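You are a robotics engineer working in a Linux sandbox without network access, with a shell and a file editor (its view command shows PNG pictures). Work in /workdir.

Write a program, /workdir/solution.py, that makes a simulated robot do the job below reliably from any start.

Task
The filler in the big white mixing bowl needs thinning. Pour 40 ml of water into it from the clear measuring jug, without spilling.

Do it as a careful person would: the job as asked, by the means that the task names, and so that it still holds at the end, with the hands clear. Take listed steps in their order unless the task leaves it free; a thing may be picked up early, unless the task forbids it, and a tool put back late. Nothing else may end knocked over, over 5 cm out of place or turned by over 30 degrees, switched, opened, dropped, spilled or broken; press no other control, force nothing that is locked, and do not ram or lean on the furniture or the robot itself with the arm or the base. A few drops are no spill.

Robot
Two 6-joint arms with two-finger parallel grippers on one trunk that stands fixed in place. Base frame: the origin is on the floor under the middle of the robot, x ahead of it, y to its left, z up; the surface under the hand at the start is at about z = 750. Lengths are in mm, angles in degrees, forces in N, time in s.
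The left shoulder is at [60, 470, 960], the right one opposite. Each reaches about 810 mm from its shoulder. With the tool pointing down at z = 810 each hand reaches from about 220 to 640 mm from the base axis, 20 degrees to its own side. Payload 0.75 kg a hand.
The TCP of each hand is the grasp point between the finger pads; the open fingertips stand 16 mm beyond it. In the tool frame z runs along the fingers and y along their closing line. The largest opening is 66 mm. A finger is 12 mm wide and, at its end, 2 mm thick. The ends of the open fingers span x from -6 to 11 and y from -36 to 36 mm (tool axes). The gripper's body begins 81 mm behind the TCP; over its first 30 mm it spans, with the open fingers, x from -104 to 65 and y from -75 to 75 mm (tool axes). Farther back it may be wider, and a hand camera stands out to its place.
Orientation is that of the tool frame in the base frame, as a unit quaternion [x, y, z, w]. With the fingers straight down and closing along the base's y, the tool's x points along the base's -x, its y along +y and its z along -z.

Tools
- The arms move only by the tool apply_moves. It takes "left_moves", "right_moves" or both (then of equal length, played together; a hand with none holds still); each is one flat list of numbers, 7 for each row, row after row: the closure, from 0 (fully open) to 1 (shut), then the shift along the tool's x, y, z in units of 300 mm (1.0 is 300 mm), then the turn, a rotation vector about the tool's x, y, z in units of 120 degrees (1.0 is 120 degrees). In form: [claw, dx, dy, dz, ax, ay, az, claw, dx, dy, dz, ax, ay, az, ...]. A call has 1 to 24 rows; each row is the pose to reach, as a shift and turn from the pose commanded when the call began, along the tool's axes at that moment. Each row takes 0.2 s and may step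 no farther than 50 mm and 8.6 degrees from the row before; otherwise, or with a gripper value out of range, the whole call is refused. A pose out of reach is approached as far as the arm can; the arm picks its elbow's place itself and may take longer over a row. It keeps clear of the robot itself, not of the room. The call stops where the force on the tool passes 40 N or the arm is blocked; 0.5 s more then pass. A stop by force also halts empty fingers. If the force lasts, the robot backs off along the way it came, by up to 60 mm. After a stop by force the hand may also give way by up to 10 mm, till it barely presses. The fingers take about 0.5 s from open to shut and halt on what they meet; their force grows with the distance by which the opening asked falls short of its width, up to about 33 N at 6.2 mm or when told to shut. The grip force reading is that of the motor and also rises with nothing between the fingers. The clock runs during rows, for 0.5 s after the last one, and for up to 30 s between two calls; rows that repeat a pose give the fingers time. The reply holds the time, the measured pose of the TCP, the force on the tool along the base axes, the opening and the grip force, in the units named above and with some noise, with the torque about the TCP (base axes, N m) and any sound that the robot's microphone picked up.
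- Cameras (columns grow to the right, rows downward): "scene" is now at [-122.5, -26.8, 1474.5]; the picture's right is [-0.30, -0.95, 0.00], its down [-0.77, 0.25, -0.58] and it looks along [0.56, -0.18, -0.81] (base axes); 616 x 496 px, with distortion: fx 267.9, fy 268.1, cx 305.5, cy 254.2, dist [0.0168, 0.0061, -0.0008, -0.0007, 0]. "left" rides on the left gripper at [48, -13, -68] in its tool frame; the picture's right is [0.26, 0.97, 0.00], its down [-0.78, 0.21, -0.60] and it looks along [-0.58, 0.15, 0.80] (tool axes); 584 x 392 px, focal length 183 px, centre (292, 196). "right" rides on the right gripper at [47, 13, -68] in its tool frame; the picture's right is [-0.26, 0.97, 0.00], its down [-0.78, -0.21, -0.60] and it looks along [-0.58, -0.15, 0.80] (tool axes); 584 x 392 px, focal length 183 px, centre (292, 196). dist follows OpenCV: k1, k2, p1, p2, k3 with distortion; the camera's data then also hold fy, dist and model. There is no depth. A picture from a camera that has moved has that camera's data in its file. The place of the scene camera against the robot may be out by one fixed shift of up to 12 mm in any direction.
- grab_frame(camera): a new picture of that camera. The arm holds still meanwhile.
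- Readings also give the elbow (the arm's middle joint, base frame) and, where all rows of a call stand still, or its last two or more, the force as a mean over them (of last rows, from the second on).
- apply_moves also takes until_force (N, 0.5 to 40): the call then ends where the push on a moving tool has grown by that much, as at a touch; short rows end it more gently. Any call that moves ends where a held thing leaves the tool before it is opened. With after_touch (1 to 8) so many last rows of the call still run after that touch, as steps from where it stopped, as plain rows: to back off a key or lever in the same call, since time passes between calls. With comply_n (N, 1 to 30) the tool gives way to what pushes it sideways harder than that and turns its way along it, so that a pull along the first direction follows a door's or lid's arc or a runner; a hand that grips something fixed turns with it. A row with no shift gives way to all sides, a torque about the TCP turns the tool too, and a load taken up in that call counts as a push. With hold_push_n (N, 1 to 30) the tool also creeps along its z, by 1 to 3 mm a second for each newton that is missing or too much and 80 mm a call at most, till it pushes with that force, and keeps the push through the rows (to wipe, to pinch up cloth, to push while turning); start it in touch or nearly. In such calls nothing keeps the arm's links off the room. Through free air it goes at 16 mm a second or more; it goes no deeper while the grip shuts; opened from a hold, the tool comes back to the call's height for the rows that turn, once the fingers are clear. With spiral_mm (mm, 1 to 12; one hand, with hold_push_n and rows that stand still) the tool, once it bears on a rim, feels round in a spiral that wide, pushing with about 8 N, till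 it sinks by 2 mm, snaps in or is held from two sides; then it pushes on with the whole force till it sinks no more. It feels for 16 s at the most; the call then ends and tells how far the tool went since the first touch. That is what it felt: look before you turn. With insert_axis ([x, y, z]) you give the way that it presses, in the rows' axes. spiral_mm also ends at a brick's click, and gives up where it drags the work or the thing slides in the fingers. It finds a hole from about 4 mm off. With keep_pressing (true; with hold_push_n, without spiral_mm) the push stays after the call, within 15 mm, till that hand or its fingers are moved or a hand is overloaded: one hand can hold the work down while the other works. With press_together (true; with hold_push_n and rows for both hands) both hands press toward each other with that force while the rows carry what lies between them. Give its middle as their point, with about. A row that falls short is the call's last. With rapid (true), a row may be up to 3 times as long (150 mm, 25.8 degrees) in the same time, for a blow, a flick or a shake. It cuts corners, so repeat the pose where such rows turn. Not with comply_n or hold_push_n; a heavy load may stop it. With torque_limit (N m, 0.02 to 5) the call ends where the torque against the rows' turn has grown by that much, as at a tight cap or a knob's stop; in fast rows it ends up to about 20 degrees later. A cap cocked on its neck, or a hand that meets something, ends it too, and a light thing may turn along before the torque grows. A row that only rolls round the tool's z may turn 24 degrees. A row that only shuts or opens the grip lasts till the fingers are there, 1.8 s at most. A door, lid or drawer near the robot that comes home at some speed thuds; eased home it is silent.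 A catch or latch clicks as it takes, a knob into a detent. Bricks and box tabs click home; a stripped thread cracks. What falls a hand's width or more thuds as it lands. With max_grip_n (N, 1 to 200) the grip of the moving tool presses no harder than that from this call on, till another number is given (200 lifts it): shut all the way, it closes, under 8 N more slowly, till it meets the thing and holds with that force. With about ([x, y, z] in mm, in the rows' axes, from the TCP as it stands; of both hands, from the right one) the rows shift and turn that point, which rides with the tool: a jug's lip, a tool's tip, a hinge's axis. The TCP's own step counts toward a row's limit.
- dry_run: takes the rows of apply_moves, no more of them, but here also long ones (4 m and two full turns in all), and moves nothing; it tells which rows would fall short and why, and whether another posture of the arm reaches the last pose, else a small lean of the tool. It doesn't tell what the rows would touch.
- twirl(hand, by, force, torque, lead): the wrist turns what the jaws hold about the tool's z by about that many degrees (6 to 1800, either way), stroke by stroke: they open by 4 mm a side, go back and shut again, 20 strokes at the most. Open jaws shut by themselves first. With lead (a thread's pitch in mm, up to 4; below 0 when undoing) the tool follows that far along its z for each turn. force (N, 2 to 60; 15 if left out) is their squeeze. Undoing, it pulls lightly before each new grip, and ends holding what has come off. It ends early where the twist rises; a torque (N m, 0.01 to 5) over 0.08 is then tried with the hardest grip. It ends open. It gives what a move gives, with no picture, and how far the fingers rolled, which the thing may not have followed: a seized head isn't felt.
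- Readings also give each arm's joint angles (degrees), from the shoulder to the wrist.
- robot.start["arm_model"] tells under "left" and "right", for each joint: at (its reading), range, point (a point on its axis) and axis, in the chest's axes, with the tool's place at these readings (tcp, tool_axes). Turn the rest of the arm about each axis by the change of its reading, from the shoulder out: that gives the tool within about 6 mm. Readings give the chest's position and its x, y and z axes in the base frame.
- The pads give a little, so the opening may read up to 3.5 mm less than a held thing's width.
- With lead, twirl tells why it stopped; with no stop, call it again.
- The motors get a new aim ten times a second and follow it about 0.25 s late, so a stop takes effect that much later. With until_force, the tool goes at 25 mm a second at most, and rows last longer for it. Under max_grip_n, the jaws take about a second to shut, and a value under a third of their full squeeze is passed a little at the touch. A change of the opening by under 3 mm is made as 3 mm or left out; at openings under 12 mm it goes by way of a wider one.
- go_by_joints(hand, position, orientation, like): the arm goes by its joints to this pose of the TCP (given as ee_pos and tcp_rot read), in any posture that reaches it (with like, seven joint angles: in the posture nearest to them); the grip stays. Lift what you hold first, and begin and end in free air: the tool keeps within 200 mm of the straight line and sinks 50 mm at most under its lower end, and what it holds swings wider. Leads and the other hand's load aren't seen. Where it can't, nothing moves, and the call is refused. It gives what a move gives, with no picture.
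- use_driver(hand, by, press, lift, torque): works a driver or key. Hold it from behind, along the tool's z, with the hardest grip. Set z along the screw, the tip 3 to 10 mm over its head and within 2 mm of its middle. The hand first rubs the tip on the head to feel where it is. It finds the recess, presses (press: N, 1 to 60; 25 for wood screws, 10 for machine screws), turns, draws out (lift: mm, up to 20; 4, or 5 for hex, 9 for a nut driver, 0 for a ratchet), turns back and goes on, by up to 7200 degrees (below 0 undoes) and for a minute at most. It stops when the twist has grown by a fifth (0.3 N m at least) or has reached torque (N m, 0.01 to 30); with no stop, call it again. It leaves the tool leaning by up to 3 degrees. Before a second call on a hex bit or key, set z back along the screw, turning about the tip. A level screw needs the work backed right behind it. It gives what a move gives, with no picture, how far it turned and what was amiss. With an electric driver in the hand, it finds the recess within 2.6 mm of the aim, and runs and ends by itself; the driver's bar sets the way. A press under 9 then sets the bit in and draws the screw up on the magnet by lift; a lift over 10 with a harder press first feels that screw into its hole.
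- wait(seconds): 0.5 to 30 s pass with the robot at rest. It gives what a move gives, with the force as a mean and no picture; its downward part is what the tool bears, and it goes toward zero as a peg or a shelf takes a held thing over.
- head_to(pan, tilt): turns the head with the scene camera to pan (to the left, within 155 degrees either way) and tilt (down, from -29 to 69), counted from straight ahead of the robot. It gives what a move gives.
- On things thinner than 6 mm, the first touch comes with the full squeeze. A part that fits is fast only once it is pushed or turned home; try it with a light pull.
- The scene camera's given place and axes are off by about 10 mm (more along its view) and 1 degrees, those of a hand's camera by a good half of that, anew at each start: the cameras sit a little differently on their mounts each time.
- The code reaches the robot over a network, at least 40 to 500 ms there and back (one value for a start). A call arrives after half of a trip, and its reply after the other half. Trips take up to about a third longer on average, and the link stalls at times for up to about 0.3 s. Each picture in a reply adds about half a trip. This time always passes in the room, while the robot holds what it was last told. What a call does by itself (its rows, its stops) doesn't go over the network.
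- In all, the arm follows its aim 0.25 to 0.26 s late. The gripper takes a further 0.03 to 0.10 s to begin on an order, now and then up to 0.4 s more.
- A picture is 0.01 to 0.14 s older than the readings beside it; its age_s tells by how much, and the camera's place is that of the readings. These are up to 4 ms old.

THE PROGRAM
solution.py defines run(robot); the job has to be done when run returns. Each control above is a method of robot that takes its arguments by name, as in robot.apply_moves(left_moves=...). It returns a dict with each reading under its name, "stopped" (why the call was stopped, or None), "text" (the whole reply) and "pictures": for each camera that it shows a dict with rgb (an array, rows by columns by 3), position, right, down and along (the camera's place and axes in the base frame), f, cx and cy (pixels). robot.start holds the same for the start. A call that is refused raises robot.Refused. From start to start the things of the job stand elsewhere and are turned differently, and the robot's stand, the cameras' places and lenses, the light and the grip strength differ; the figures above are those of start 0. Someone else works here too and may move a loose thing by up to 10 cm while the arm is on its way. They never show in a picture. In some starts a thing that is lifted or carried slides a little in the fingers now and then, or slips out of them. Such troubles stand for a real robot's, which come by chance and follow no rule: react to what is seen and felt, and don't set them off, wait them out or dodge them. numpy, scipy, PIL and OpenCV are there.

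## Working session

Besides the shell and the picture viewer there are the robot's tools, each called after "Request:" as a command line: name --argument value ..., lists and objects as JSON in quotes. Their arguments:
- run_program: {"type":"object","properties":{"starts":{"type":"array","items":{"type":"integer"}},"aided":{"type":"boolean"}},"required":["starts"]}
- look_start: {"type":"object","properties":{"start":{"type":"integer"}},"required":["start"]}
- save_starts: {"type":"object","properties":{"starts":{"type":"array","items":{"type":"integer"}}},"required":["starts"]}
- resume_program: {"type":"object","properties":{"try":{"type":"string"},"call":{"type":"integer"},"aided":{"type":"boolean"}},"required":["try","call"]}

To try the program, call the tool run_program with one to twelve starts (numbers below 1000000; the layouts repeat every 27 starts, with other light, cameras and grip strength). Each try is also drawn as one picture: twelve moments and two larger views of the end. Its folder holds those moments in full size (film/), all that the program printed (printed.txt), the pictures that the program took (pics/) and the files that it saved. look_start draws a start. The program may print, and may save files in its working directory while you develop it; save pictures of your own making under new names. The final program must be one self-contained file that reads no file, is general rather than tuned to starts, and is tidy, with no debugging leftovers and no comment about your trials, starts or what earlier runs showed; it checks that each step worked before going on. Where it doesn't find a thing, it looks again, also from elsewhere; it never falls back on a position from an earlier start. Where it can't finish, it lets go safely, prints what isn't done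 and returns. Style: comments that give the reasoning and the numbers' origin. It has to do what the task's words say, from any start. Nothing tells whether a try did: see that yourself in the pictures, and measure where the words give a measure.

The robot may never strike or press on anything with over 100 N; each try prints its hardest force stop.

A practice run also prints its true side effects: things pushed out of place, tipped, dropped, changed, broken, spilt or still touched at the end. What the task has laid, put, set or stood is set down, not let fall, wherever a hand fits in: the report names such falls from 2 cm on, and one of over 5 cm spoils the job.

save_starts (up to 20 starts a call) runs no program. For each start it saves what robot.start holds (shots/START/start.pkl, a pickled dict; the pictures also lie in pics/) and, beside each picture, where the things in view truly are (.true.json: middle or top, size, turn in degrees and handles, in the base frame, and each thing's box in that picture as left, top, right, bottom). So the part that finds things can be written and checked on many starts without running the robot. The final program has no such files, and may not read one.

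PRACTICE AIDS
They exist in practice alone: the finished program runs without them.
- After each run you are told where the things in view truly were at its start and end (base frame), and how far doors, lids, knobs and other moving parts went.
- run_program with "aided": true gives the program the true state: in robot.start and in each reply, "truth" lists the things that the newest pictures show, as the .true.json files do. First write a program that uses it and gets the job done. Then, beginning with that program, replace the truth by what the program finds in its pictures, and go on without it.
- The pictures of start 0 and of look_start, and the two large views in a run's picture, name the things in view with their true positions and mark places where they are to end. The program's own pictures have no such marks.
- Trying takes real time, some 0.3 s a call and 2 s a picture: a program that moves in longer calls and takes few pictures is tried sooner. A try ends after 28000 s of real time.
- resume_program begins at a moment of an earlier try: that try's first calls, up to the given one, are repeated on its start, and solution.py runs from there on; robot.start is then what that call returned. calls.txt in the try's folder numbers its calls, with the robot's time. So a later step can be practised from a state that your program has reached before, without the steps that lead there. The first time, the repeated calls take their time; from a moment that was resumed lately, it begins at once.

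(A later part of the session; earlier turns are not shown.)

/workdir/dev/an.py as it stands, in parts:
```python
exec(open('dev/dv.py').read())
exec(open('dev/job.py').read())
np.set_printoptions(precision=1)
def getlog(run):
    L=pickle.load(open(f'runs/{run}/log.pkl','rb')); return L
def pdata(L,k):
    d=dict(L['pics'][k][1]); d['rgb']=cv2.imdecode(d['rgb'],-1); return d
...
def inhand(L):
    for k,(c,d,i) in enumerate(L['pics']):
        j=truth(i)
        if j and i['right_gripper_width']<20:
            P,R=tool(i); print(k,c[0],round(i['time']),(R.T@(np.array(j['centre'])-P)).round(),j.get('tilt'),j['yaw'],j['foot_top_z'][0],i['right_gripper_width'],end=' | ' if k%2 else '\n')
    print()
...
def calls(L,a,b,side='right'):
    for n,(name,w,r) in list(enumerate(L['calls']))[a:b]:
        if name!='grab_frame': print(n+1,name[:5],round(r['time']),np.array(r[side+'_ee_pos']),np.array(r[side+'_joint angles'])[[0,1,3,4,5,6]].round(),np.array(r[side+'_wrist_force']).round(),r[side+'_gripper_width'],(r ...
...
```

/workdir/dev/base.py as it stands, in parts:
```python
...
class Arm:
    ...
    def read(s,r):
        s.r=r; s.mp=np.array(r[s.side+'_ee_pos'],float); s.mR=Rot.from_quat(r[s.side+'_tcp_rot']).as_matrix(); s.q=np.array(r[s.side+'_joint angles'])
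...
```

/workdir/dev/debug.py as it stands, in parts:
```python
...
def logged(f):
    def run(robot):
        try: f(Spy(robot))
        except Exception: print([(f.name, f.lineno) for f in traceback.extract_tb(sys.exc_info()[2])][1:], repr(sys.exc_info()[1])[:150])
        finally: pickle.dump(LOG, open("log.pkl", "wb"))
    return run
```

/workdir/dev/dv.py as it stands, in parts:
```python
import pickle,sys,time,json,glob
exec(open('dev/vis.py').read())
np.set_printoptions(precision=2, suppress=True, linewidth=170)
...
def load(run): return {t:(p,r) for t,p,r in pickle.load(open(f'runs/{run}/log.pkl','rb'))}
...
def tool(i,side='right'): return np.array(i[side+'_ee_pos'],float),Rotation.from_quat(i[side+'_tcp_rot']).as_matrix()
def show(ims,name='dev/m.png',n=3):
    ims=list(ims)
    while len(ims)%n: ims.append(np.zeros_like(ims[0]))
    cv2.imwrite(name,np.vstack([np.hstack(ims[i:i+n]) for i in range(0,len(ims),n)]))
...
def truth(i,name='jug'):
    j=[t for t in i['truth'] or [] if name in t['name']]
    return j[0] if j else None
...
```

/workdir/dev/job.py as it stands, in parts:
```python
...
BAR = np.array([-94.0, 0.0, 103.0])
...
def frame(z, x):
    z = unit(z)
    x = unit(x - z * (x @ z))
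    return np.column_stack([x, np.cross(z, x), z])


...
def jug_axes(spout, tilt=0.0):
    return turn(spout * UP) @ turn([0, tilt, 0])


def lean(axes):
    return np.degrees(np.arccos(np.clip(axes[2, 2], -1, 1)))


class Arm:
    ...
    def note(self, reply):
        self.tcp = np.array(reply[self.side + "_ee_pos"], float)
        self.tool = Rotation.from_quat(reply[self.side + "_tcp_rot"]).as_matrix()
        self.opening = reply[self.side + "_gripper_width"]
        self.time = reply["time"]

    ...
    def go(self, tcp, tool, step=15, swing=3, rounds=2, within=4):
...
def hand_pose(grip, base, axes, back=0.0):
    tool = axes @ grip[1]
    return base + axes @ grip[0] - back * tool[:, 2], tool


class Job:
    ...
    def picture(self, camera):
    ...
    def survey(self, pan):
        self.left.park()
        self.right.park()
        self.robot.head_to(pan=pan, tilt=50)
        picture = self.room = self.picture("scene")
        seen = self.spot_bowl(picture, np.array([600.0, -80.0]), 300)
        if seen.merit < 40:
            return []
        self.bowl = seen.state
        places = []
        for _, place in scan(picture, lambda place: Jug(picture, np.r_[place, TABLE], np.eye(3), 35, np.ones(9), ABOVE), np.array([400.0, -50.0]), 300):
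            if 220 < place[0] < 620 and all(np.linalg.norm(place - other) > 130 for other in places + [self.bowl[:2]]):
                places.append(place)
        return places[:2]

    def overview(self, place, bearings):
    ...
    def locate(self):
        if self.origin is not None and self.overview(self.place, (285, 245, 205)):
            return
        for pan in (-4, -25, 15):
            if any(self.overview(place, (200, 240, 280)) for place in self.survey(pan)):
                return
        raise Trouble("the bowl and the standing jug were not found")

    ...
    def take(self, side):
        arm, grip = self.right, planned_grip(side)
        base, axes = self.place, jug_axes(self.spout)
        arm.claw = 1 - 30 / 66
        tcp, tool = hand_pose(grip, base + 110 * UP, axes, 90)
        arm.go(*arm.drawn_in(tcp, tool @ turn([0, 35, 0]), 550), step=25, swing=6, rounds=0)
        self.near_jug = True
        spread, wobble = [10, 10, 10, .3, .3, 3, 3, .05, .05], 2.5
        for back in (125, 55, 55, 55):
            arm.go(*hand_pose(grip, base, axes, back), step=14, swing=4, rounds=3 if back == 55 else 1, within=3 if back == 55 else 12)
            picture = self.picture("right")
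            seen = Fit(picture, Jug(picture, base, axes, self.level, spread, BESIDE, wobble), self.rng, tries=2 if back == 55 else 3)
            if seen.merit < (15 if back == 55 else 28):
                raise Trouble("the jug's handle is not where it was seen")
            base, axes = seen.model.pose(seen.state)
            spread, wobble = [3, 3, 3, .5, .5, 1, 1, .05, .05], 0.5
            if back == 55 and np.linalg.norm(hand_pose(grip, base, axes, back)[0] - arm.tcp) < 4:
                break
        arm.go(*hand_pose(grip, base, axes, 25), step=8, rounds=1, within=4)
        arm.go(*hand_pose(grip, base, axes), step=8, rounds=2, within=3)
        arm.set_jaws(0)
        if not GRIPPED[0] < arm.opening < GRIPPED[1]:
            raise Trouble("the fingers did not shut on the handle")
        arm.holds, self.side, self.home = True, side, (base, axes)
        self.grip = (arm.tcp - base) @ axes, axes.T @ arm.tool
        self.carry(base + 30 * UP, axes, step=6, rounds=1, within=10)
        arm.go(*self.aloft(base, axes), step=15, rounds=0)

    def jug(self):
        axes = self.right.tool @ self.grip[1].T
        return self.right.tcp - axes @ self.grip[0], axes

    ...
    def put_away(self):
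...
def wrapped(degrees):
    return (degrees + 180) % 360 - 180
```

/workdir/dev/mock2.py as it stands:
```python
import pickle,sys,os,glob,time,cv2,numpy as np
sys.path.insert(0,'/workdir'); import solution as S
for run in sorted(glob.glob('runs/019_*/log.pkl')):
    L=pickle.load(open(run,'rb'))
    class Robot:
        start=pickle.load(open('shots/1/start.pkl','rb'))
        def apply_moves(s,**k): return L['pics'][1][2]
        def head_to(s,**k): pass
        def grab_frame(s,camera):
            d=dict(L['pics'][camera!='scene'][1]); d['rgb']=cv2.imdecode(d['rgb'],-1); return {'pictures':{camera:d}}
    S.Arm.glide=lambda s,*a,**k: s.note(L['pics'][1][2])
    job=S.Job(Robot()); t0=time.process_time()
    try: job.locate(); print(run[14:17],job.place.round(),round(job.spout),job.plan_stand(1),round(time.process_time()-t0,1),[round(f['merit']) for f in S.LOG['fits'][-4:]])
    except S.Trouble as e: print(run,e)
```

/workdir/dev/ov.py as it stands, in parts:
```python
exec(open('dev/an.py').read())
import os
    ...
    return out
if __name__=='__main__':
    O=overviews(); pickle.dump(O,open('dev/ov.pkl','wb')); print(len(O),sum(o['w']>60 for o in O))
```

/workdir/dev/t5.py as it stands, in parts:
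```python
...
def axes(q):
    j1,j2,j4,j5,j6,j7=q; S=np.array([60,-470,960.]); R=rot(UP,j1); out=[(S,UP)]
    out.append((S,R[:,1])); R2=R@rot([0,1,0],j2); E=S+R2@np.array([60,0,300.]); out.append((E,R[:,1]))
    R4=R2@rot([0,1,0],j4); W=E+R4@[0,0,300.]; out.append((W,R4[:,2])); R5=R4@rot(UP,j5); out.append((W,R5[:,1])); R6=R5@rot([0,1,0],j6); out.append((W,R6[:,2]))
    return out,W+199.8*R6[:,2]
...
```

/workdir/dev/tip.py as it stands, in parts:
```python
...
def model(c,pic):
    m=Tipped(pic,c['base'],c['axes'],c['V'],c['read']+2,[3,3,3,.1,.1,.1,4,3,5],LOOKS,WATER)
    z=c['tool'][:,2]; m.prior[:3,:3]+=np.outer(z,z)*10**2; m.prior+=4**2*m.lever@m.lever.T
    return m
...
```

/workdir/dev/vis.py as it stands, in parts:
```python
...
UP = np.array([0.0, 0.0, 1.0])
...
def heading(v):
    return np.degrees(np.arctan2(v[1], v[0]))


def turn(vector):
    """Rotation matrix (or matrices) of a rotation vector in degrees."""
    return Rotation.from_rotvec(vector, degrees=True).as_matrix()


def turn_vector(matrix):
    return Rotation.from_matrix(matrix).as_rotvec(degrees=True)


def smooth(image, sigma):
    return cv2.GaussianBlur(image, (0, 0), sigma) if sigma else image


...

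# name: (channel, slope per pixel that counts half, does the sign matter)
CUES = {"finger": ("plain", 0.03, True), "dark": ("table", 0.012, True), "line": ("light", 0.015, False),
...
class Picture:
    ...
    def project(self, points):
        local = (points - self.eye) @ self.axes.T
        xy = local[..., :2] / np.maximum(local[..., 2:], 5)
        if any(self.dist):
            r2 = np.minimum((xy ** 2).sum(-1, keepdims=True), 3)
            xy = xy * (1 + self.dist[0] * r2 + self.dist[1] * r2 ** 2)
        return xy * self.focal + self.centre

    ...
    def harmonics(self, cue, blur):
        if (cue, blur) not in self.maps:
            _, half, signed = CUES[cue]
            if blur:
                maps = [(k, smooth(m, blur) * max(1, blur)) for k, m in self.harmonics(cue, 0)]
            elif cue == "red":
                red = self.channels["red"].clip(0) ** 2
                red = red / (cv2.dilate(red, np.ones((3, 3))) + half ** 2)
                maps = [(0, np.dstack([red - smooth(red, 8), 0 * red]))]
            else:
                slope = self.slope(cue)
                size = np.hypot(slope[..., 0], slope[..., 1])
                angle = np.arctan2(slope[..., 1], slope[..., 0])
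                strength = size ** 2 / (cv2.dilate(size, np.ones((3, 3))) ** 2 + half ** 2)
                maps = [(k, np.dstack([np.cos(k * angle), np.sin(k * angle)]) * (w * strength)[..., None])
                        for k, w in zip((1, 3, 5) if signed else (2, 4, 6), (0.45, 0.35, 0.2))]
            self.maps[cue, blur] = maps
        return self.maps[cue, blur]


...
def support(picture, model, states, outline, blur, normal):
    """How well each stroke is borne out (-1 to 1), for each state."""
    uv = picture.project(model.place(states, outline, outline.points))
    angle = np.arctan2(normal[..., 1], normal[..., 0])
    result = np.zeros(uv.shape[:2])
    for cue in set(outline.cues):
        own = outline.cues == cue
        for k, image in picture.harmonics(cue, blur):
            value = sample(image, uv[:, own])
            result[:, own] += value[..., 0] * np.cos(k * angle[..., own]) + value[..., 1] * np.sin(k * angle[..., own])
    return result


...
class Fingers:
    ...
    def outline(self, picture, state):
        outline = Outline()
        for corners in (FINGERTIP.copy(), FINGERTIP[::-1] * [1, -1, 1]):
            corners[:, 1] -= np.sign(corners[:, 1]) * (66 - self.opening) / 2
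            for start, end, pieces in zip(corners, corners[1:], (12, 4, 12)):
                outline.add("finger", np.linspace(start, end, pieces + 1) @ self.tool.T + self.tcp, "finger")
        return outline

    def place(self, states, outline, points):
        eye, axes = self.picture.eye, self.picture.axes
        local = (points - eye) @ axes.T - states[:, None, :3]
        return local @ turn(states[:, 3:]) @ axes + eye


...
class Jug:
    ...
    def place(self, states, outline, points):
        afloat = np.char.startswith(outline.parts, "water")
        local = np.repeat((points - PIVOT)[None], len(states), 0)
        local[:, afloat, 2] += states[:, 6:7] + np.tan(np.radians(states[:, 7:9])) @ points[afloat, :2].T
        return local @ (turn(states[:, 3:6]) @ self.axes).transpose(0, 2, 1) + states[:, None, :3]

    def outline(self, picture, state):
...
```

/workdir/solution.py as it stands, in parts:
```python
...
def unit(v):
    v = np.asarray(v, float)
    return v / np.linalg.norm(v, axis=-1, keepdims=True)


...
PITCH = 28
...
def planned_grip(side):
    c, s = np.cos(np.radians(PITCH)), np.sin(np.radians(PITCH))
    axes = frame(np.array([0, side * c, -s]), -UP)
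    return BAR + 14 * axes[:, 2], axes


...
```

```bash
cd /workdir; ls runs/027_start218 runs/027_start221 runs/027_start223; tail -3 runs/027_start221/calls.txt; cat runs/027_start221/printed.txt; cat > dev/r2.py <<'E'
exec(open('dev/an.py').read())
def inhand2(L):
    out=''
    for k,(c,d,i) in enumerate(L['pics']):
        j=truth(i)
        if c=='right' and j and i['right_gripper_width']<20:
            P,R=tool(i); h=np.array(j['handles'][0]); 
            out+=f" {k}:t{i['time']:.0f} c{(R.T@(np.array(j['centre'])-P)).round().astype(int).tolist()} {j['tilt']}°".replace(' -','-').replace(', ',',')
    return out
for r in sys.argv[1:]:
    L=getlog(r); print('==',r)
    for c,p,a in L['notes']:
        t=L['calls'][c-1][2].get('time') or L['calls'][c-2][2].get('time')
        if a[0]=='dip':
            ks=[f[0] for f in a[4]]+[a[5][0]]; cs=[]
            for k in (ks[0],ks[4],ks[-2],ks[-1]):
                i=L['pics'][k][2]; P,R=tool(i); cs.append((R.T@(np.array(truth(i)['centre'])-P)).round().astype(int).tolist())
            print(f'  dip t{t:.0f} c{c} p{ks[0]} over {a[1]:.1f} peak {a[2]:.1f} lead {a[3]:.1f}',np.round([f[1] for f in a[4]]+[a[5][1]],1),cs,a[6])
        elif a[0]=='touch':
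            i=L['pics'][p-1][2]; j=truth(i); P,R=tool(i); print(f"  touch t{t:.0f} c{c} p{p-1} dz {a[1]:.0f} tilt {j['tilt']} h{j['foot_top_z'][1]-j['foot_top_z'][0]:.0f}",(R.T@(np.array(j['centre'])-P)).round(),i['right_gripper_width'])
        elif a[0]=='grip': print(f'  grip t{t:.0f} c{c}',a[1:3])
        elif a[0]=='level': print(f'  level t{t:.0f}',a[1] and round(a[1],1))
    st=[(n+1,round(r['time']),r['stopped'][:60]) for n,(name,w,r) in enumerate(L['calls']) if r.get('stopped') and 'grown' not in r['stopped'] and 'force on the tool' not in r['stopped']]
    if st: print(st)
E
python dev/r2.py 027_start216 027_start227 027_start242
```

```text
runs/027_start218:
pics
printed.txt
solution.py

runs/027_start221:
calls.txt
film
film.png
pics
printed.txt
solution.py

runs/027_start223:
pics
printed.txt
solution.py
37 75.1 s grab_frame
38 77.9 s apply_moves
39 78.0 s grab_frame
== 027_start216
  grip t48 c21 (1, 9.5)
  touch t66 c29 p5 dz 9 tilt 0 h145 [ 25. -75.  22.] 8.7
  level t111 237.7
  grip t143 c60 (1, 9.2)
  dip t185 c84 p16 over 5.9 peak 8.0 lead 0.7 [2.2 1.5 0.3 0.4 0.6 1.1 0.6 0.6 0.7 0.7] [[34, -81, 23], [35, -80, 22], [34, -82, 22], [35, -82, 22]] 8.7
  touch t210 c91 p26 dz 0 tilt 1 h149 [ 28. -75.  23.] 8.7
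  level t305 204.4
  grip t344 c128 (1, 9.5)
  dip t383 c151 p38 over 2.9 peak 5.1 lead -1.1 [-1.1 -1.1 -0.7 -0.7 -0.8 -0.5 -0.8 -1.5 -1.6 -1.5] [[41, -82, 32], [41, -81, 33], [42, -84, 31], [41, -84, 31]] 9.5
  grip t455 c175 (1, 8.1)
  touch t477 c182 p52 dz 8 tilt 0 h145 [ 22. -76.  15.] 8.1
  level t526 171.1
[(153, 393, 'stopped in row 20 (right hand): the held thing left the tool')]
== 027_start227
  grip t45 c23 (1, 8.7)
  touch t62 c30 p6 dz 10 tilt 19 h178 [ 43. -80.   9.] 8.5
  grip t116 c50 (1, 8.6)
  touch t132 c56 p11 dz -3 tilt 1 h148 [ 39. -79.  10.] 8.6
  level t184 228.0
  grip t219 c90 (1, 8.1)
  dip t253 c109 p23 over 5.8 peak 8.2 lead 6.5 [7.  7.  6.8 7.  6.1 6.3 6.4 6.4] [[34, -75, 2], [35, -78, 1], [35, -78, 2], [36, -82, 2]] 7.9
  touch t331 c116 p31 dz 2 tilt 7 h163 [ 41. -78.   1.] 6.4
  level t366 199.0
  grip t397 c148 (1, 9.1)
  dip t428 c170 p43 over 3.8 peak 5.9 lead 4.9 [6.6 4.6 4.7 4.8 5.  4.6 5.2 4.9 5.1] [[32, -77, 12], [35, -80, 6], [35, -80, 6], [34, -81, 6]] 8.2
  touch t447 c176 p52 dz 2 tilt 14 h180 [ 41. -79.  -1.] 6.0
  level t487 188.3
== 027_start242
  grip t45 c21 (-1, 8.0)
  touch t58 c27 p4 dz 1 tilt 8 h167 [31. 79.  8.] 6.2
  level t100 250.2
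  grip t148 c66 (1, 9.0)
  dip t188 c88 p17 over 5.6 peak 7.6 lead 5.0 [5.5 5.2 5.2 5.2 5.2 4.8 5.6 4.7 4.9] [[32, -79, 14], [31, -79, 14], [30, -78, 15], [31, -79, 15]] 8.6
  touch t211 c95 p26 dz 0 tilt 4 h158 [ 33. -81.   6.] 8.2
  level t254 221.1
  grip t287 c127 (1, 8.5)
  dip t386 c149 p37 over 3.9 peak 6.3 lead 4.7 [7.4 5.6 5.7 5.5 4.8 4.5 4.4 4.4 4.8] [[35, -80, 10], [36, -80, 0], [36, -80, -1], [35, -80, -1]] 6.1
  touch t407 c156 p46 dz 6 tilt 19 h186 [ 36. -81.  -4.] 5.7
  level t447 212.4
```

```bash
cd /workdir; cat > dev/r3.py <<'E'
exec(open('dev/an.py').read())
def true_pose(i,hint):
    j=truth(i); c=np.array(j['centre']); h=np.array(j['handles'][0]); ext=j['foot_top_z'][1]-j['foot_top_z'][0]
    def res(v):
        A=turn(v)@hint
        return np.r_[(A@[-80.5,0,7.5]-(h-c))/.5,(lean(A)-j['tilt'])/.3,(np.abs(A[2])@[173,120,145]-ext)/.6,wrapped(heading(A[:,0])-j['yaw']-180)/.5,v/30]
    sol=min((least_squares(res,hint@np.array(v0,float)) for v0 in ([10,0,0],[-10,0,0],[0,3,0])),key=lambda s:s.cost)
    A=turn(sol.x)@hint; return c-A@[-11.5,0,72.5],A,sol.cost
if __name__=='__main__':
  for r in sys.argv[1:]:
    L=getlog(r); print('==',r); last=None; out=''
    for k,(c,d,i) in enumerate(L['pics']):
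        g=[(p,a) for cc,p,a in L['notes'] if a[0]=='grip' and p<=k]
        if c!='right' or not g or i['right_gripper_width']>20 or not truth(i): continue
        p,a=g[-1]; P,R=tool(i); hint=R@a[4].T; b,A,cost=true_pose(i,hint)
        v=np.r_[R.T@(b+A@BAR-P),turn_vector(hint.T@A)]
        if last is None or last[0]!=p: out+=f'\n g{a[1]}'
        if last is None or last[0]!=p or np.abs(v-last[1]).max()>3.5: out+=f" [{k} {lean(hint):.0f}° bar{v[:3].round().astype(int).tolist()} rot{v[3:].round().astype(int).tolist()} w{i['right_gripper_width']}]".replace(', ',',')
        last=p,v
    print(out[1:])
E
python dev/r3.py 027_start{216,220,227,231,237,239,242} 023_start119 026_start119 2>&1 | tail -40; cat > /tmp/a.py <<'E'
exec(open('dev/an.py').read())
for r in (216,220,227,231,237,239,242):
    L=getlog(f'027_start{r}'); T=[l.split() for l in open(f'runs/027_start{r}/calls.txt')]; t=np.array([float(x[1]) for x in T]); d=np.diff(t)
    print(r,[(n+2,L['calls'][n+1][1],round(d[n])) for n in np.where(d>9)[0]])
E
python /tmp/a.py
```

```text
== 027_start216
 g1 [5 3° bar[-2,5,-1] rot[2,2,5] w8.7]
 g1 [16 38° bar[5,0,6] rot[0,2,1] w9.2] [25 54° bar[7,0,9] rot[-10,1,2] w8.7] [26 4° bar[-1,5,1] rot[-1,3,4] w8.7]
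 g1 [38 40° bar[13,1,21] rot[-3,-1,-2] w9.5] [42 48° bar[14,2,19] rot[3,-1,-1] w9.5] [43 53° bar[13,1,21] rot[-2,-1,-2] w9.5]
 g1 [52 4° bar[-6,5,-7] rot[1,4,3] w8.1]
== 027_start220
 g1 [5 4° bar[2,-3,-4] rot[-3,3,-4] w8.6]
 g1 [16 38° bar[-11,-1,-13] rot[3,9,1] w8.8] [19 43° bar[-12,-2,-9] rot[-4,9,1] w8.8] [21 47° bar[-12,-2,-13] rot[3,8,1] w8.8] [23 46° bar[-14,-3,-10] rot[-4,8,1] w8.6] [24 2° bar[-4,-3,-8] rot[0,3,-2] w8.5]
== 027_start227
 g1 [6 6° bar[6,0,2] rot[-21,5,1] w8.5]
 g1 [11 6° bar[3,1,-1] rot[-2,4,-5] w8.6]
 g1 [23 39° bar[-5,2,-13] rot[-1,7,-4] w8.0] [24 41° bar[-2,2,-17] rot[10,6,-5] w8.0] [25 43° bar[-4,1,-12] rot[-1,7,-4] w8.0] [30 49° bar[-2,-4,-11] rot[-1,6,-5] w7.9] [31 5° bar[6,2,-11] rot[5,3,-7] w6.4]
 g1 [43 40° bar[-3,1,-6] rot[1,6,-1] w9.0] [44 42° bar[1,2,-11] rot[5,5,-1] w8.2] [46 46° bar[-1,1,-8] rot[-4,5,-1] w8.2] [52 6° bar[6,1,-3] rot[-15,3,-4] w6.0]
== 027_start231
 g1 [5 2° bar[6,12,12] rot[-2,1,6] w9.0]
 g1 [17 39° bar[17,6,24] rot[-1,-5,-3] w9.5] [20 45° bar[21,4,23] rot[3,-5,-3] w9.5] [21 47° bar[22,4,25] rot[-2,-6,-3] w9.5] [22 55° bar[23,0,25] rot[-2,-5,-3] w9.5] [25 66° bar[27,-4,21] rot[11,-5,-3] w9.5] [26 61° bar[23,-3,26] rot[-2,-6,-3] w9.5] [27 5° bar[18,13,31] rot[-5,-1,1] w9.5]
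 g1 [38 40° bar[13,7,14] rot[3,-5,2] w9.5] [41 46° bar[15,4,18] rot[-7,-4,1] w9.5] [42 48° bar[18,3,14] rot[1,-5,2] w9.5] [45 63° bar[24,-6,18] rot[-1,-5,2] w9.5] [48 6° bar[16,13,23] rot[-7,-1,5] w9.5]
 g1 [60 41° bar[14,6,15] rot[-6,-5,-3] w9.5] [65 57° bar[20,0,16] rot[-7,-6,-4] w9.5] [70 5° bar[16,14,23] rot[-7,0,4] w9.5]
== 027_start237
 g1 [4 6° bar[4,3,2] rot[0,4,-2] w8.4]
 g1 [15 40° bar[1,3,-4] rot[0,4,-3] w8.4] [24 5° bar[4,4,1] rot[-2,3,-2] w8.4]
 g1 [35 41° bar[1,3,-7] rot[3,5,-2] w8.0] [36 43° bar[0,3,-5] rot[-1,5,-2] w8.0] [44 5° bar[3,3,-1] rot[-1,4,-3] w8.0]
== 027_start239
 g-1 [4 5° bar[11,-8,-5] rot[2,3,2] w8.7]
 g1 [15 39° bar[-4,3,-12] rot[3,4,-3] w8.4] [23 51° bar[-3,0,-12] rot[4,4,-2] w8.4] [24 2° bar[3,-1,-3] rot[-2,0,-4] w8.4]
 g1 [35 40° bar[-4,3,-9] rot[1,3,-2] w8.7] [44 2° bar[3,-2,-2] rot[-2,0,-3] w8.4]
== 027_start242
 g-1 [4 5° bar[0,-3,-5] rot[7,2,0] w6.2]
 g1 [17 37° bar[-3,0,-3] rot[-1,5,0] w8.7]
 g1 [37 39° bar[1,0,-3] rot[-22,4,5] w8.3] [38 40° bar[1,0,-7] rot[-20,3,0] w6.1]
== 023_start119

== 026_start119

216 [(np.int64(106), 'picture', 23), (np.int64(107), 'play', 32)]
220 [(np.int64(36), 'play', 10), (np.int64(99), 'play', 32)]
227 [(np.int64(109), 'picture', 30), (np.int64(110), 'play', 33)]
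231 [(np.int64(144), 'picture', 28), (np.int64(145), 'play', 32)]
237 [(np.int64(117), 'play', 33), (np.int64(118), 'play', 35)]
239 [(np.int64(123), 'play', 32)]
242 [(np.int64(128), 'play', 35), (np.int64(129), 'play', 33)]
```

```bash
cd /workdir; free -m; nproc; cat /sys/fs/cgroup/memory.max /sys/fs/cgroup/memory.peak /sys/fs/cgroup/memory.events 2>/dev/null; dmesg 2>/dev/null | tail -5; df -h /workdir /tmp | cat; du -sh runs; ls runs/027_start218/pics | tail -2; ls runs/027_start223/pics | tail -1;  ls runs/027_start224/pics | tail -1; ls runs/027_start232/pics | tail -1; cat runs/027_start2{18,23,24,32}/printed.txt; /usr/bin/time -v python dev/mock2.py 2>&1 | grep -i "maximum res"
```

```text
               total        used        free      shared  buff/cache   available
Mem:            3984         346        3365          13         495        3638
Swap:              0           0           0
2
Filesystem      Size  Used Avail Use% Mounted on
/dev/vda        252G  3.2G   78G   4% /
/dev/vda        252G  3.2G   78G   4% /
1.5G	runs
140_left.json
140_left.png
141_left.png
138_left.png
125_left.png
water 207.4 at 112
water 215.5 at 124
water 236.4 at 118
water 243.8 at 119
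```

```bash
cd /workdir; cat > /tmp/a.py <<'E'
exec(open('dev/an.py').read())
ims=[]
for r,ks in (('227',[6,11,31]),('242',[17,37,38]),('216',[16,38,46])):
    L=getlog('027_start'+r)
    for k in ks: ims.append(cv2.putText(cv2.cvtColor(pdata(L,k)['rgb'],cv2.COLOR_RGB2BGR)[::-1,::-1].copy(),f'{r}:{k}',(5,20),0,.7,(0,255,255),2))
show(ims,n=3)
E
python /tmp/a.py
```

```text
(no output)
```

View /workdir/dev/m.png

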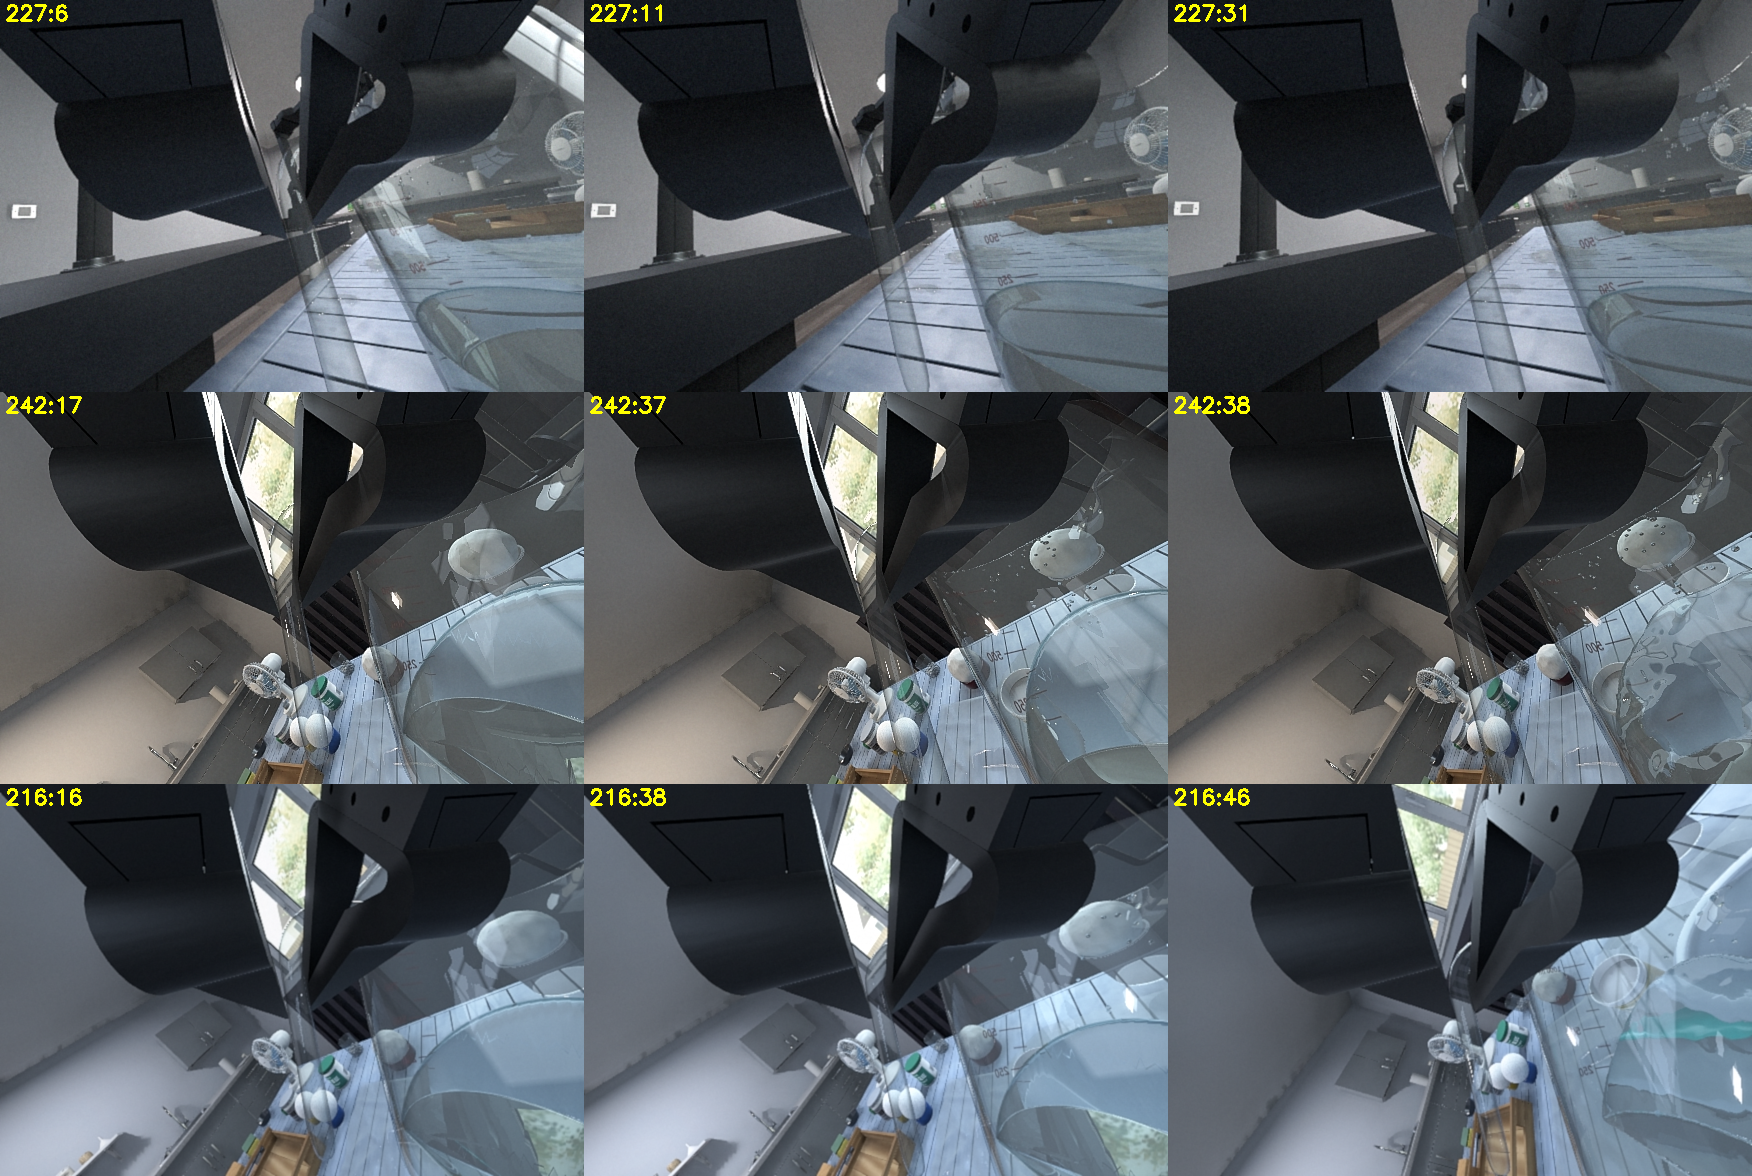

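```bash
cd /workdir; cat > /tmp/a.py <<'E'
exec(open('dev/r3.py').read().split("if __name__")[0])
for r in sorted(glob.glob('runs/01[2-8]_*')):
    try: L=getlog(r[5:]); L['pics']
    except Exception: continue
    src=open(r+'/solution.py').read(); import re
    print('==',r[5:],re.findall(r'^BAR = np.array\((.*)\)',src,re.M),re.findall(r'^PITCH = (.*)',src,re.M),end=' '); last=None; out=''; new=True
    for k,(c,d,i) in enumerate(L['pics']):
        if i['right_gripper_width']>20: new=True; continue
        if not truth(i): continue
        P,R=tool(i); j=truth(i); x=unit(np.array(j['centre'])-j['handles'][0]); side=1 if x@R[:,1]*np.sign(planned_grip(1)[1][0,1])>0 else -1
        hint=R@planned_grip(side)[1].T; b,A,cost=true_pose(i,hint)
        v=np.r_[R.T@(b+A@BAR-P),turn_vector(hint.T@A)]
        if new: out+=f'\n  g{side}'
        if new or np.abs(v-last)[:3].max()>5 or abs(v[3]-last[3])>9: out+=f" [t{i['time']:.0f} {lean(hint):.0f}° {v[:3].round().astype(int).tolist()} r{v[3:].round().astype(int).tolist()} w{i['right_gripper_width']}]".replace(', ',',')
        last=v; new=False
    print(out)
E
python /tmp/a.py 2>&1 | cut -c1-420
```

```text
== 012_start1 ['[-93.5, 0.0, 90.0]'] [] 
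  g1 [t37 17° [-6,14,-12] r[17,2,-1] w9.8] [t63 16° [-17,4,-4] r[13,2,-5] w9.4] [t93 57° [-4,-1,1] r[18,2,-5] w9.8] [t129 17° [-10,4,4] r[16,1,-5] w9.4] [t162 60° [0,-2,9] r[16,3,-4] w9.4] [t198 16° [-2,5,16] r[13,1,-3] w9.4] [t266 16° [-6,3,22] r[11,5,0] w8.4]
== 012_start2 ['[-93.5, 0.0, 90.0]'] [] 
  g-1 [t42 17° [-11,9,-15] r[-17,2,4] w9.5] [t61 17° [-10,8,0] r[-3,5,-4] w9.9] [t91 56° [-17,1,-3] r[-4,5,-5] w9.7] [t129 16° [-9,8,0] r[-3,5,-4] w9.7] [t161 56° [-17,2,-2] r[-2,5,-5] w9.5] [t197 16° [-6,7,4] r[-3,4,-3] w9.5] [t228 56° [-13,2,0] r[-4,5,-4] w9.5] [t263 16° [-2,6,7] r[-4,4,-3] w9.5]
== 013_start1 ['[-93.5, 0.0, 90.0]'] [] 
== 013_start2 ['[-93.5, 0.0, 90.0]'] [] 
== 014_start1 ['[-93.5, 0.0, 90.0]'] [] 
  g1 [t27 49° [-57,30,35] r[45,17,-34] w3.1] [t41 46° [-55,23,43] r[41,18,-31] w2.4] [t46 38° [-50,20,50] r[43,18,-33] w2.4] [t50 46° [-55,23,43] r[42,18,-31] w2.4] [t72 38° [-40,20,70] r[41,15,-34] w2.4] [t77 46° [-43,24,63] r[41,15,-33] w2.4]
  g1 [t114 34° [-45,32,47] r[31,15,-36] w3.5] [t128 31° [-47,14,50] r[22,17,-36] w3.5] [t133 34° [-38,15,58] r[31,10,-39] w3.1] [t138 32° [-47,13,50] r[23,16,-36] w3.1] [t160 34° [-35,16,58] r[30,13,-37] w2.8] [t165 32° [-41,19,53] r[26,14,-35] w2.8]
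  g1 [t202 18° [-30,26,67] r[14,11,-49] w6.6]
== 014_start2 ['[-93.5, 0.0, 90.0]'] [] 
  g-1 [t28 49° [-52,-15,33] r[-44,19,35] w2.9] [t44 37° [-58,-21,29] r[-44,18,33] w2.9] [t49 47° [-55,-19,34] r[-41,19,32] w2.9] [t77 47° [-51,-20,34] r[-42,21,30] w2.7]
  g-1 [t112 33° [-37,-12,45] r[-29,13,39] w3.2] [t124 32° [-43,-16,46] r[-24,19,31] w2.7] [t129 35° [-49,-19,42] r[-25,18,31] w2.7] [t134 32° [-33,-20,56] r[-27,17,32] w2.7] [t161 32° [-30,-20,60] r[-29,16,32] w2.7]
  g-1 [t198 17° [-21,-1,64] r[-13,8,48] w5.7]
== 015_start1 ['[-93.5, 0.0, 90.0]'] [] 
  g1 [t39 11° [-10,15,-6] r[11,1,0] w9.4] [t54 11° [-22,2,0] r[8,4,-1] w9.4]
== 015_start13 ['[-93.5, 0.0, 90.0]'] [] 
  g-1 [t35 11° [-21,-26,5] r[-11,2,-2] w9.6] [t44 11° [-14,-18,10] r[-11,7,-4] w9.2]
== 015_start2 ['[-93.5, 0.0, 90.0]'] [] 
  g-1 [t44 12° [-15,11,-9] r[-12,2,3] w9.7]
== 015_start22 ['[-93.5, 0.0, 90.0]'] [] 
  g1 [t34 15° [-34,4,-7] r[15,-4,0] w9.6] [t48 11° [-24,4,-3] r[11,3,4] w9.6]
== 015_start5 ['[-93.5, 0.0, 90.0]'] [] 
  g-1 [t29 12° [-25,-11,-3] r[-12,0,1] w8.7]
== 015_start8 ['[-93.5, 0.0, 90.0]'] [] 
  g1 [t41 15° [-28,19,-20] r[14,-5,7] w9.9]
== 016_start1 ['[-93.5, 0.0, 90.0]'] [] 
  g1 [t43 2° [6,14,-10] r[-1,1,1] w9.1]
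== 016_start13 ['[-93.5, 0.0, 90.0]'] [] 
  g-1 [t42 16° [5,-30,-2] r[16,-1,-4] w6.6] [t130 15° [4,-25,-13] r[8,3,-3] w4.3]
== 016_start2 ['[-93.5, 0.0, 90.0]'] [] 
  g-1 [t37 1° [0,11,-12] r[1,0,1] w8.0]
== 016_start8 ['[-93.5, 0.0, 90.0]'] [] 
  g1 [t41 11° [-7,22,-15] r[-11,-4,6] w6.4]
== 017_start1 ['[-94.0, 0.0, 103.0]'] [] 
  g1 [t40 2° [11,13,-11] r[-2,1,2] w8.4] [t67 6° [13,4,7] r[-5,3,-2] w9.8] [t98 52° [9,-3,7] r[-6,3,-1] w9.4] [t132 6° [16,4,1] r[7,3,-1] w9.4] [t136 6° [13,4,7] r[-9,3,0] w9.4] [t163 52° [12,-3,10] r[-9,2,0] w9.4] [t197 6° [15,4,15] r[-14,3,1] w9.4] [t229 54° [11,-4,21] r[-13,3,0] w8.8]
== 017_start17 ['[-94.0, 0.0, 103.0]'] [] 
  g1 [t39 2° [0,14,-15] r[1,1,1] w9.0] [t67 6° [0,10,0] r[1,4,0] w9.0] [t97 55° [7,2,4] r[-2,3,-1] w9.0] [t130 7° [-1,9,1] r[1,4,1] w9.0] [t160 56° [8,1,3] r[2,3,0] w8.6] [t193 6° [0,10,1] r[1,3,1] w8.6] [t222 58° [7,1,5] r[-4,3,0] w8.6] [t256 6° [-1,10,1] r[-2,3,1] w8.6] [t285 61° [8,0,4] r[-2,3,0] w8.6] [t317 7° [0,10,1] r[0,3,1] w8.6] [t346 62° [9,0,4] r[1,3,0] w8.6] [t385 6° [-1,9,2] r[-2,3,1] w8.6]
== 017_start2 ['[-94.0, 0.0, 103.0]'] [] 
  g-1 [t38 1° [2,11,-10] r[1,1,3] w8.2] [t91 54° [-8,3,-13] r[5,5,2] w6.5] [t126 7° [4,9,-9] r[11,4,3] w6.3] [t158 58° [-7,1,-12] r[11,5,1] w6.3] [t194 7° [4,9,-9] r[11,4,3] w6.3] [t226 56° [-7,2,-16] r[10,4,1] w5.3] [t262 7° [3,9,-16] r[14,3,2] w4.8] [t291 56° [-9,2,-22] r[16,4,-1] w4.0] [t324 7° [0,9,-24] r[20,4,0] w3.0] [t352 54° [-11,2,-29] r[20,5,-2] w2.7] [t362 63° [-15,1,-35] r[23,5,-5] w1.7] [t391 7° [-5,10,-
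== 017_start5 ['[-94.0, 0.0, 103.0]'] [] 
  g-1 [t31 1° [-1,-12,6] r[0,1,5] w9.8] [t75 57° [4,-1,8] r[0,2,5] w9.5] [t105 7° [-3,-10,5] r[2,2,2] w9.5] [t131 56° [5,-2,8] r[-2,2,5] w9.5] [t161 7° [-3,-10,6] r[3,2,2] w9.5] [t187 57° [4,-2,9] r[-1,2,4] w9.5] [t218 7° [-3,-10,6] r[2,2,2] w9.5] [t244 58° [4,-1,8] r[-1,2,4] w9.5] [t274 7° [-3,-10,6] r[3,3,2] w9.5] [t299 58° [5,-1,8] r[-1,2,4] w9.5] [t335 7° [-3,-9,6] r[2,2,2] w9.5]
== 018_start13 ['[-94.0, 0.0, 103.0]'] ['28'] 
  g-1 [t70 48° [21,-9,11] r[20,3,-4] w8.2] [t103 7° [-3,-27,1] r[13,2,-5] w6.3]
  g-1 [t167 49° [17,-8,16] r[0,3,3] w9.6] [t200 6° [-7,-29,7] r[-6,4,-2] w9.6]
  g-1 [t290 52° [27,-8,33] r[4,2,3] w9.2] [t323 5° [0,-29,23] r[1,2,-1] w9.2]
== 018_start21 ['[-94.0, 0.0, 103.0]'] ['28'] 
  g1 [t99 51° [-3,1,4] r[2,3,-6] w9.5]
== 018_start35 ['[-94.0, 0.0, 103.0]'] ['28'] 
  g1 [t74 52° [16,0,11] r[-1,-2,1] w8.7] [t107 3° [-11,17,-10] r[3,-1,5] w8.4]
  g1 [t186 51° [18,-1,11] r[-4,-2,1] w8.1] [t219 5° [-8,16,-11] r[3,-1,4] w8.1]
  g1 [t295 53° [13,-1,5] r[-1,-2,2] w7.8] [t328 4° [-12,15,-19] r[5,1,3] w8.1]
== 018_start4 ['[-94.0, 0.0, 103.0]'] ['28'] 
  g1 [t81 50° [-3,-1,0] r[-5,5,0] w9.4] [t116 7° [13,-2,16] r[-13,1,-5] w9.5]
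  g1 [t182 52° [-4,0,-16] r[-12,2,-1] w5.2] [t217 6° [7,-2,-14] r[-17,2,-2] w4.7]
  g1 [t285 53° [-5,-1,-9] r[-7,6,-3] w7.9] [t317 5° [9,-2,-4] r[-10,5,-4] w7.9]
```

```bash
cd /workdir; cat >> dev/mock2.py <<'E'
import resource; print(resource.getrusage(resource.RUSAGE_SELF).ru_maxrss//1024,'MB')
E
python dev/mock2.py | tail -1; python -c "
import resource,cv2,numpy,scipy.spatial.transform; print(resource.getrusage(resource.RUSAGE_SELF).ru_maxrss//1024)"; ls -la runs/027_start216/log.pkl; python - <<'E'
import pickle
for r in ('017_start1','017_start2','018_start4','018_start13','019_start119','019_start134','027_start216','027_start227','027_start242'):
    L=pickle.load(open(f'runs/{r}/log.pkl','rb')); import json,glob
    d=json.load(open(sorted(glob.glob(f'runs/{r}/pics/*scene.json'))[0])); print(r,d['position'],d['f'], L['pics'][0][1]['f'])
E
```

```text
318 MB
77
-rw-r--r-- 1 agent agent 20142937 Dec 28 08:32 runs/027_start216/log.pkl
017_start1 [-116.8, -21.8, 1479.5] 283.4 283.4
017_start2 [-115.9, -20.4, 1480.1] 228.4 228.4
018_start4 [-115.0, -15.5, 1480.1] 255.4 255.4
018_start13 [-119.2, -37.9, 1483.0] 234.3 234.3
019_start119 [-115.6, 0.1, 1477.6] 268.8 268.8
019_start134 [-119.5, -26.0, 1477.6] 230.1 230.1
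027_start216 [-119.7, -0.9, 1473.0] 235.3 235.3
027_start227 [-109.4, -26.4, 1490.8] 245.4 245.4
027_start242 [-110.7, -33.7, 1492.3] 243.3 243.3
```

```bash
cd /workdir; python - <<'E'
s=open('dev/vis.py').read()
s=s.replace('''                maps = [(k, smooth(m, blur) * max(1, blur)) for k, m in self.harmonics(cue, 0)]
''','''                scale = 1 / coarseness(blur)
                maps = [(k, smooth(cv2.resize(m, None, fx=scale, fy=scale, interpolation=cv2.INTER_AREA), blur * scale) * max(1, blur))
                        for k, m in self.harmonics(cue, 0)]
''')
s=s.replace('''# name: (channel''','''def coarseness(blur):
    return 4 if blur >= 4 else 2 if blur >= 2 else 1


# name: (channel''')
s=s.replace('''    uv = picture.project(model.place(states, outline, outline.points))
    angle''','''    uv = (picture.project(model.place(states, outline, outline.points)) + 0.5) / coarseness(blur) - 0.5
    angle''')
open('dev/vis.py','w').write(s)
j=open('dev/job.py').read()
j=j.replace("        return places[:2]\n","        picture.maps.clear()\n        return places[:2]\n")
j=j.replace('''        arm.go(*hand_pose(grip, base, axes, 25), step=8, rounds=1, within=4)
''','''        grip = self.final_grip(grip, side, base, axes)
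        arm.go(*hand_pose(grip, base, axes, 25), step=8, rounds=1, within=4)
''')
j=j.replace("    def jug(self):","    def final_grip(self, grip, side, base, axes):\n        return grip\n\n    def jug(self):")
open('dev/job.py','w').write(j)
E
cat > dev/x8.py <<'E'

VARIANTS = {245.4: (28, 80, 14), 255.4: (28, 80, 14), 243.3: (10, 106, 14), 268.8: (10, 106, 14), 228.4: (10, 82, 14), 234.3: (10, 82, 14), 235.3: (10, 103, 30), 230.1: (18, 78, 28)}
def final_grip(self, grip, side, base, axes):
    pitch, z, depth = self.variant
    a = frame(np.array([0, side * np.cos(np.radians(pitch)), -np.sin(np.radians(pitch))]), -UP)
    grip = np.array([-94.0, 0, z]) + depth * a[:, 2], a
    self.right.go(*hand_pose(grip, base, axes, 40 + depth), step=8, swing=3, rounds=2, within=4)
    return grip
Job.final_grip = final_grip
def experiment(robot):
    job = Job(robot); arm = job.right; job.variant = VARIANTS[round(robot.start["pictures"]["scene"]["f"], 1)]
    job.locate(); axes = jug_axes(job.spout)
    side = 1 if axes[:, 1] @ (job.place + axes @ BAR - arm.shoulder) > 0 else -1
    carry = job.carry
    def first(*a, **k):
        note("grip", side, arm.opening, *job.grip, job.home); job.picture("right"); job.carry = carry; carry(*a, **k); job.picture("right")
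    job.carry = first
    job.take(side); job.picture("right"); base, axes = job.home; print(job.variant, side)
    for k in range(30):
        shift = [(60, -80, 150), (30, -40, 70), (0, 0, 150)][k % 3]
        job.carry(base + shift, axes, step=18, rounds=0); job.picture("right")
    job.stand = job.place, job.spout; job.put_away()
run = logged(experiment)
E
cat dev/vis.py dev/job.py dev/debug.py dev/x8.py > solution.py; python dev/mock2.py
```

```text
110 [297. -77. 750.] 103 (array([336.6, -76.8, 750. ]), 40) 4.5 [97, 32, 46, 71]
112 [ 331. -186.  750.] -64 (array([ 350.6, -185.7,  750. ]), 40) 4.4 [84, 30, 53, 71]
116 [348. -14. 750.] -78 (array([348.5, -13.8, 750. ]), 40) 4.4 [84, 29, 49, 69]
119 [387. -21. 750.] 5 (array([387.4, -20.8, 750. ]), 40) 4.5 [83, 37, 53, 71]
121 [374. -58. 750.] 101 (array([373.8, -58. , 750. ]), 40) 4.5 [83, 35, 51, 72]
runs/019_start122/log.pkl the bowl and the standing jug were not found
123 [ 408. -152.  750.] -104 (array([ 407.8, -152.4,  750. ]), 40) 4.6 [76, 28, 45, 65]
125 [292. -20. 750.] -91 (array([352.2, -19.8, 750. ]), 40) 4.5 [86, 32, 51, 71]
127 [ 317. -173.  750.] -89 (array([ 337.1, -172.6,  750. ]), 40) 4.6 [97, 26, 49, 67]
134 [301.  58. 750.] 99 (array([340.8,  58.4, 750. ]), 40) 4.6 [81, 33, 53, 79]
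209 MB
```

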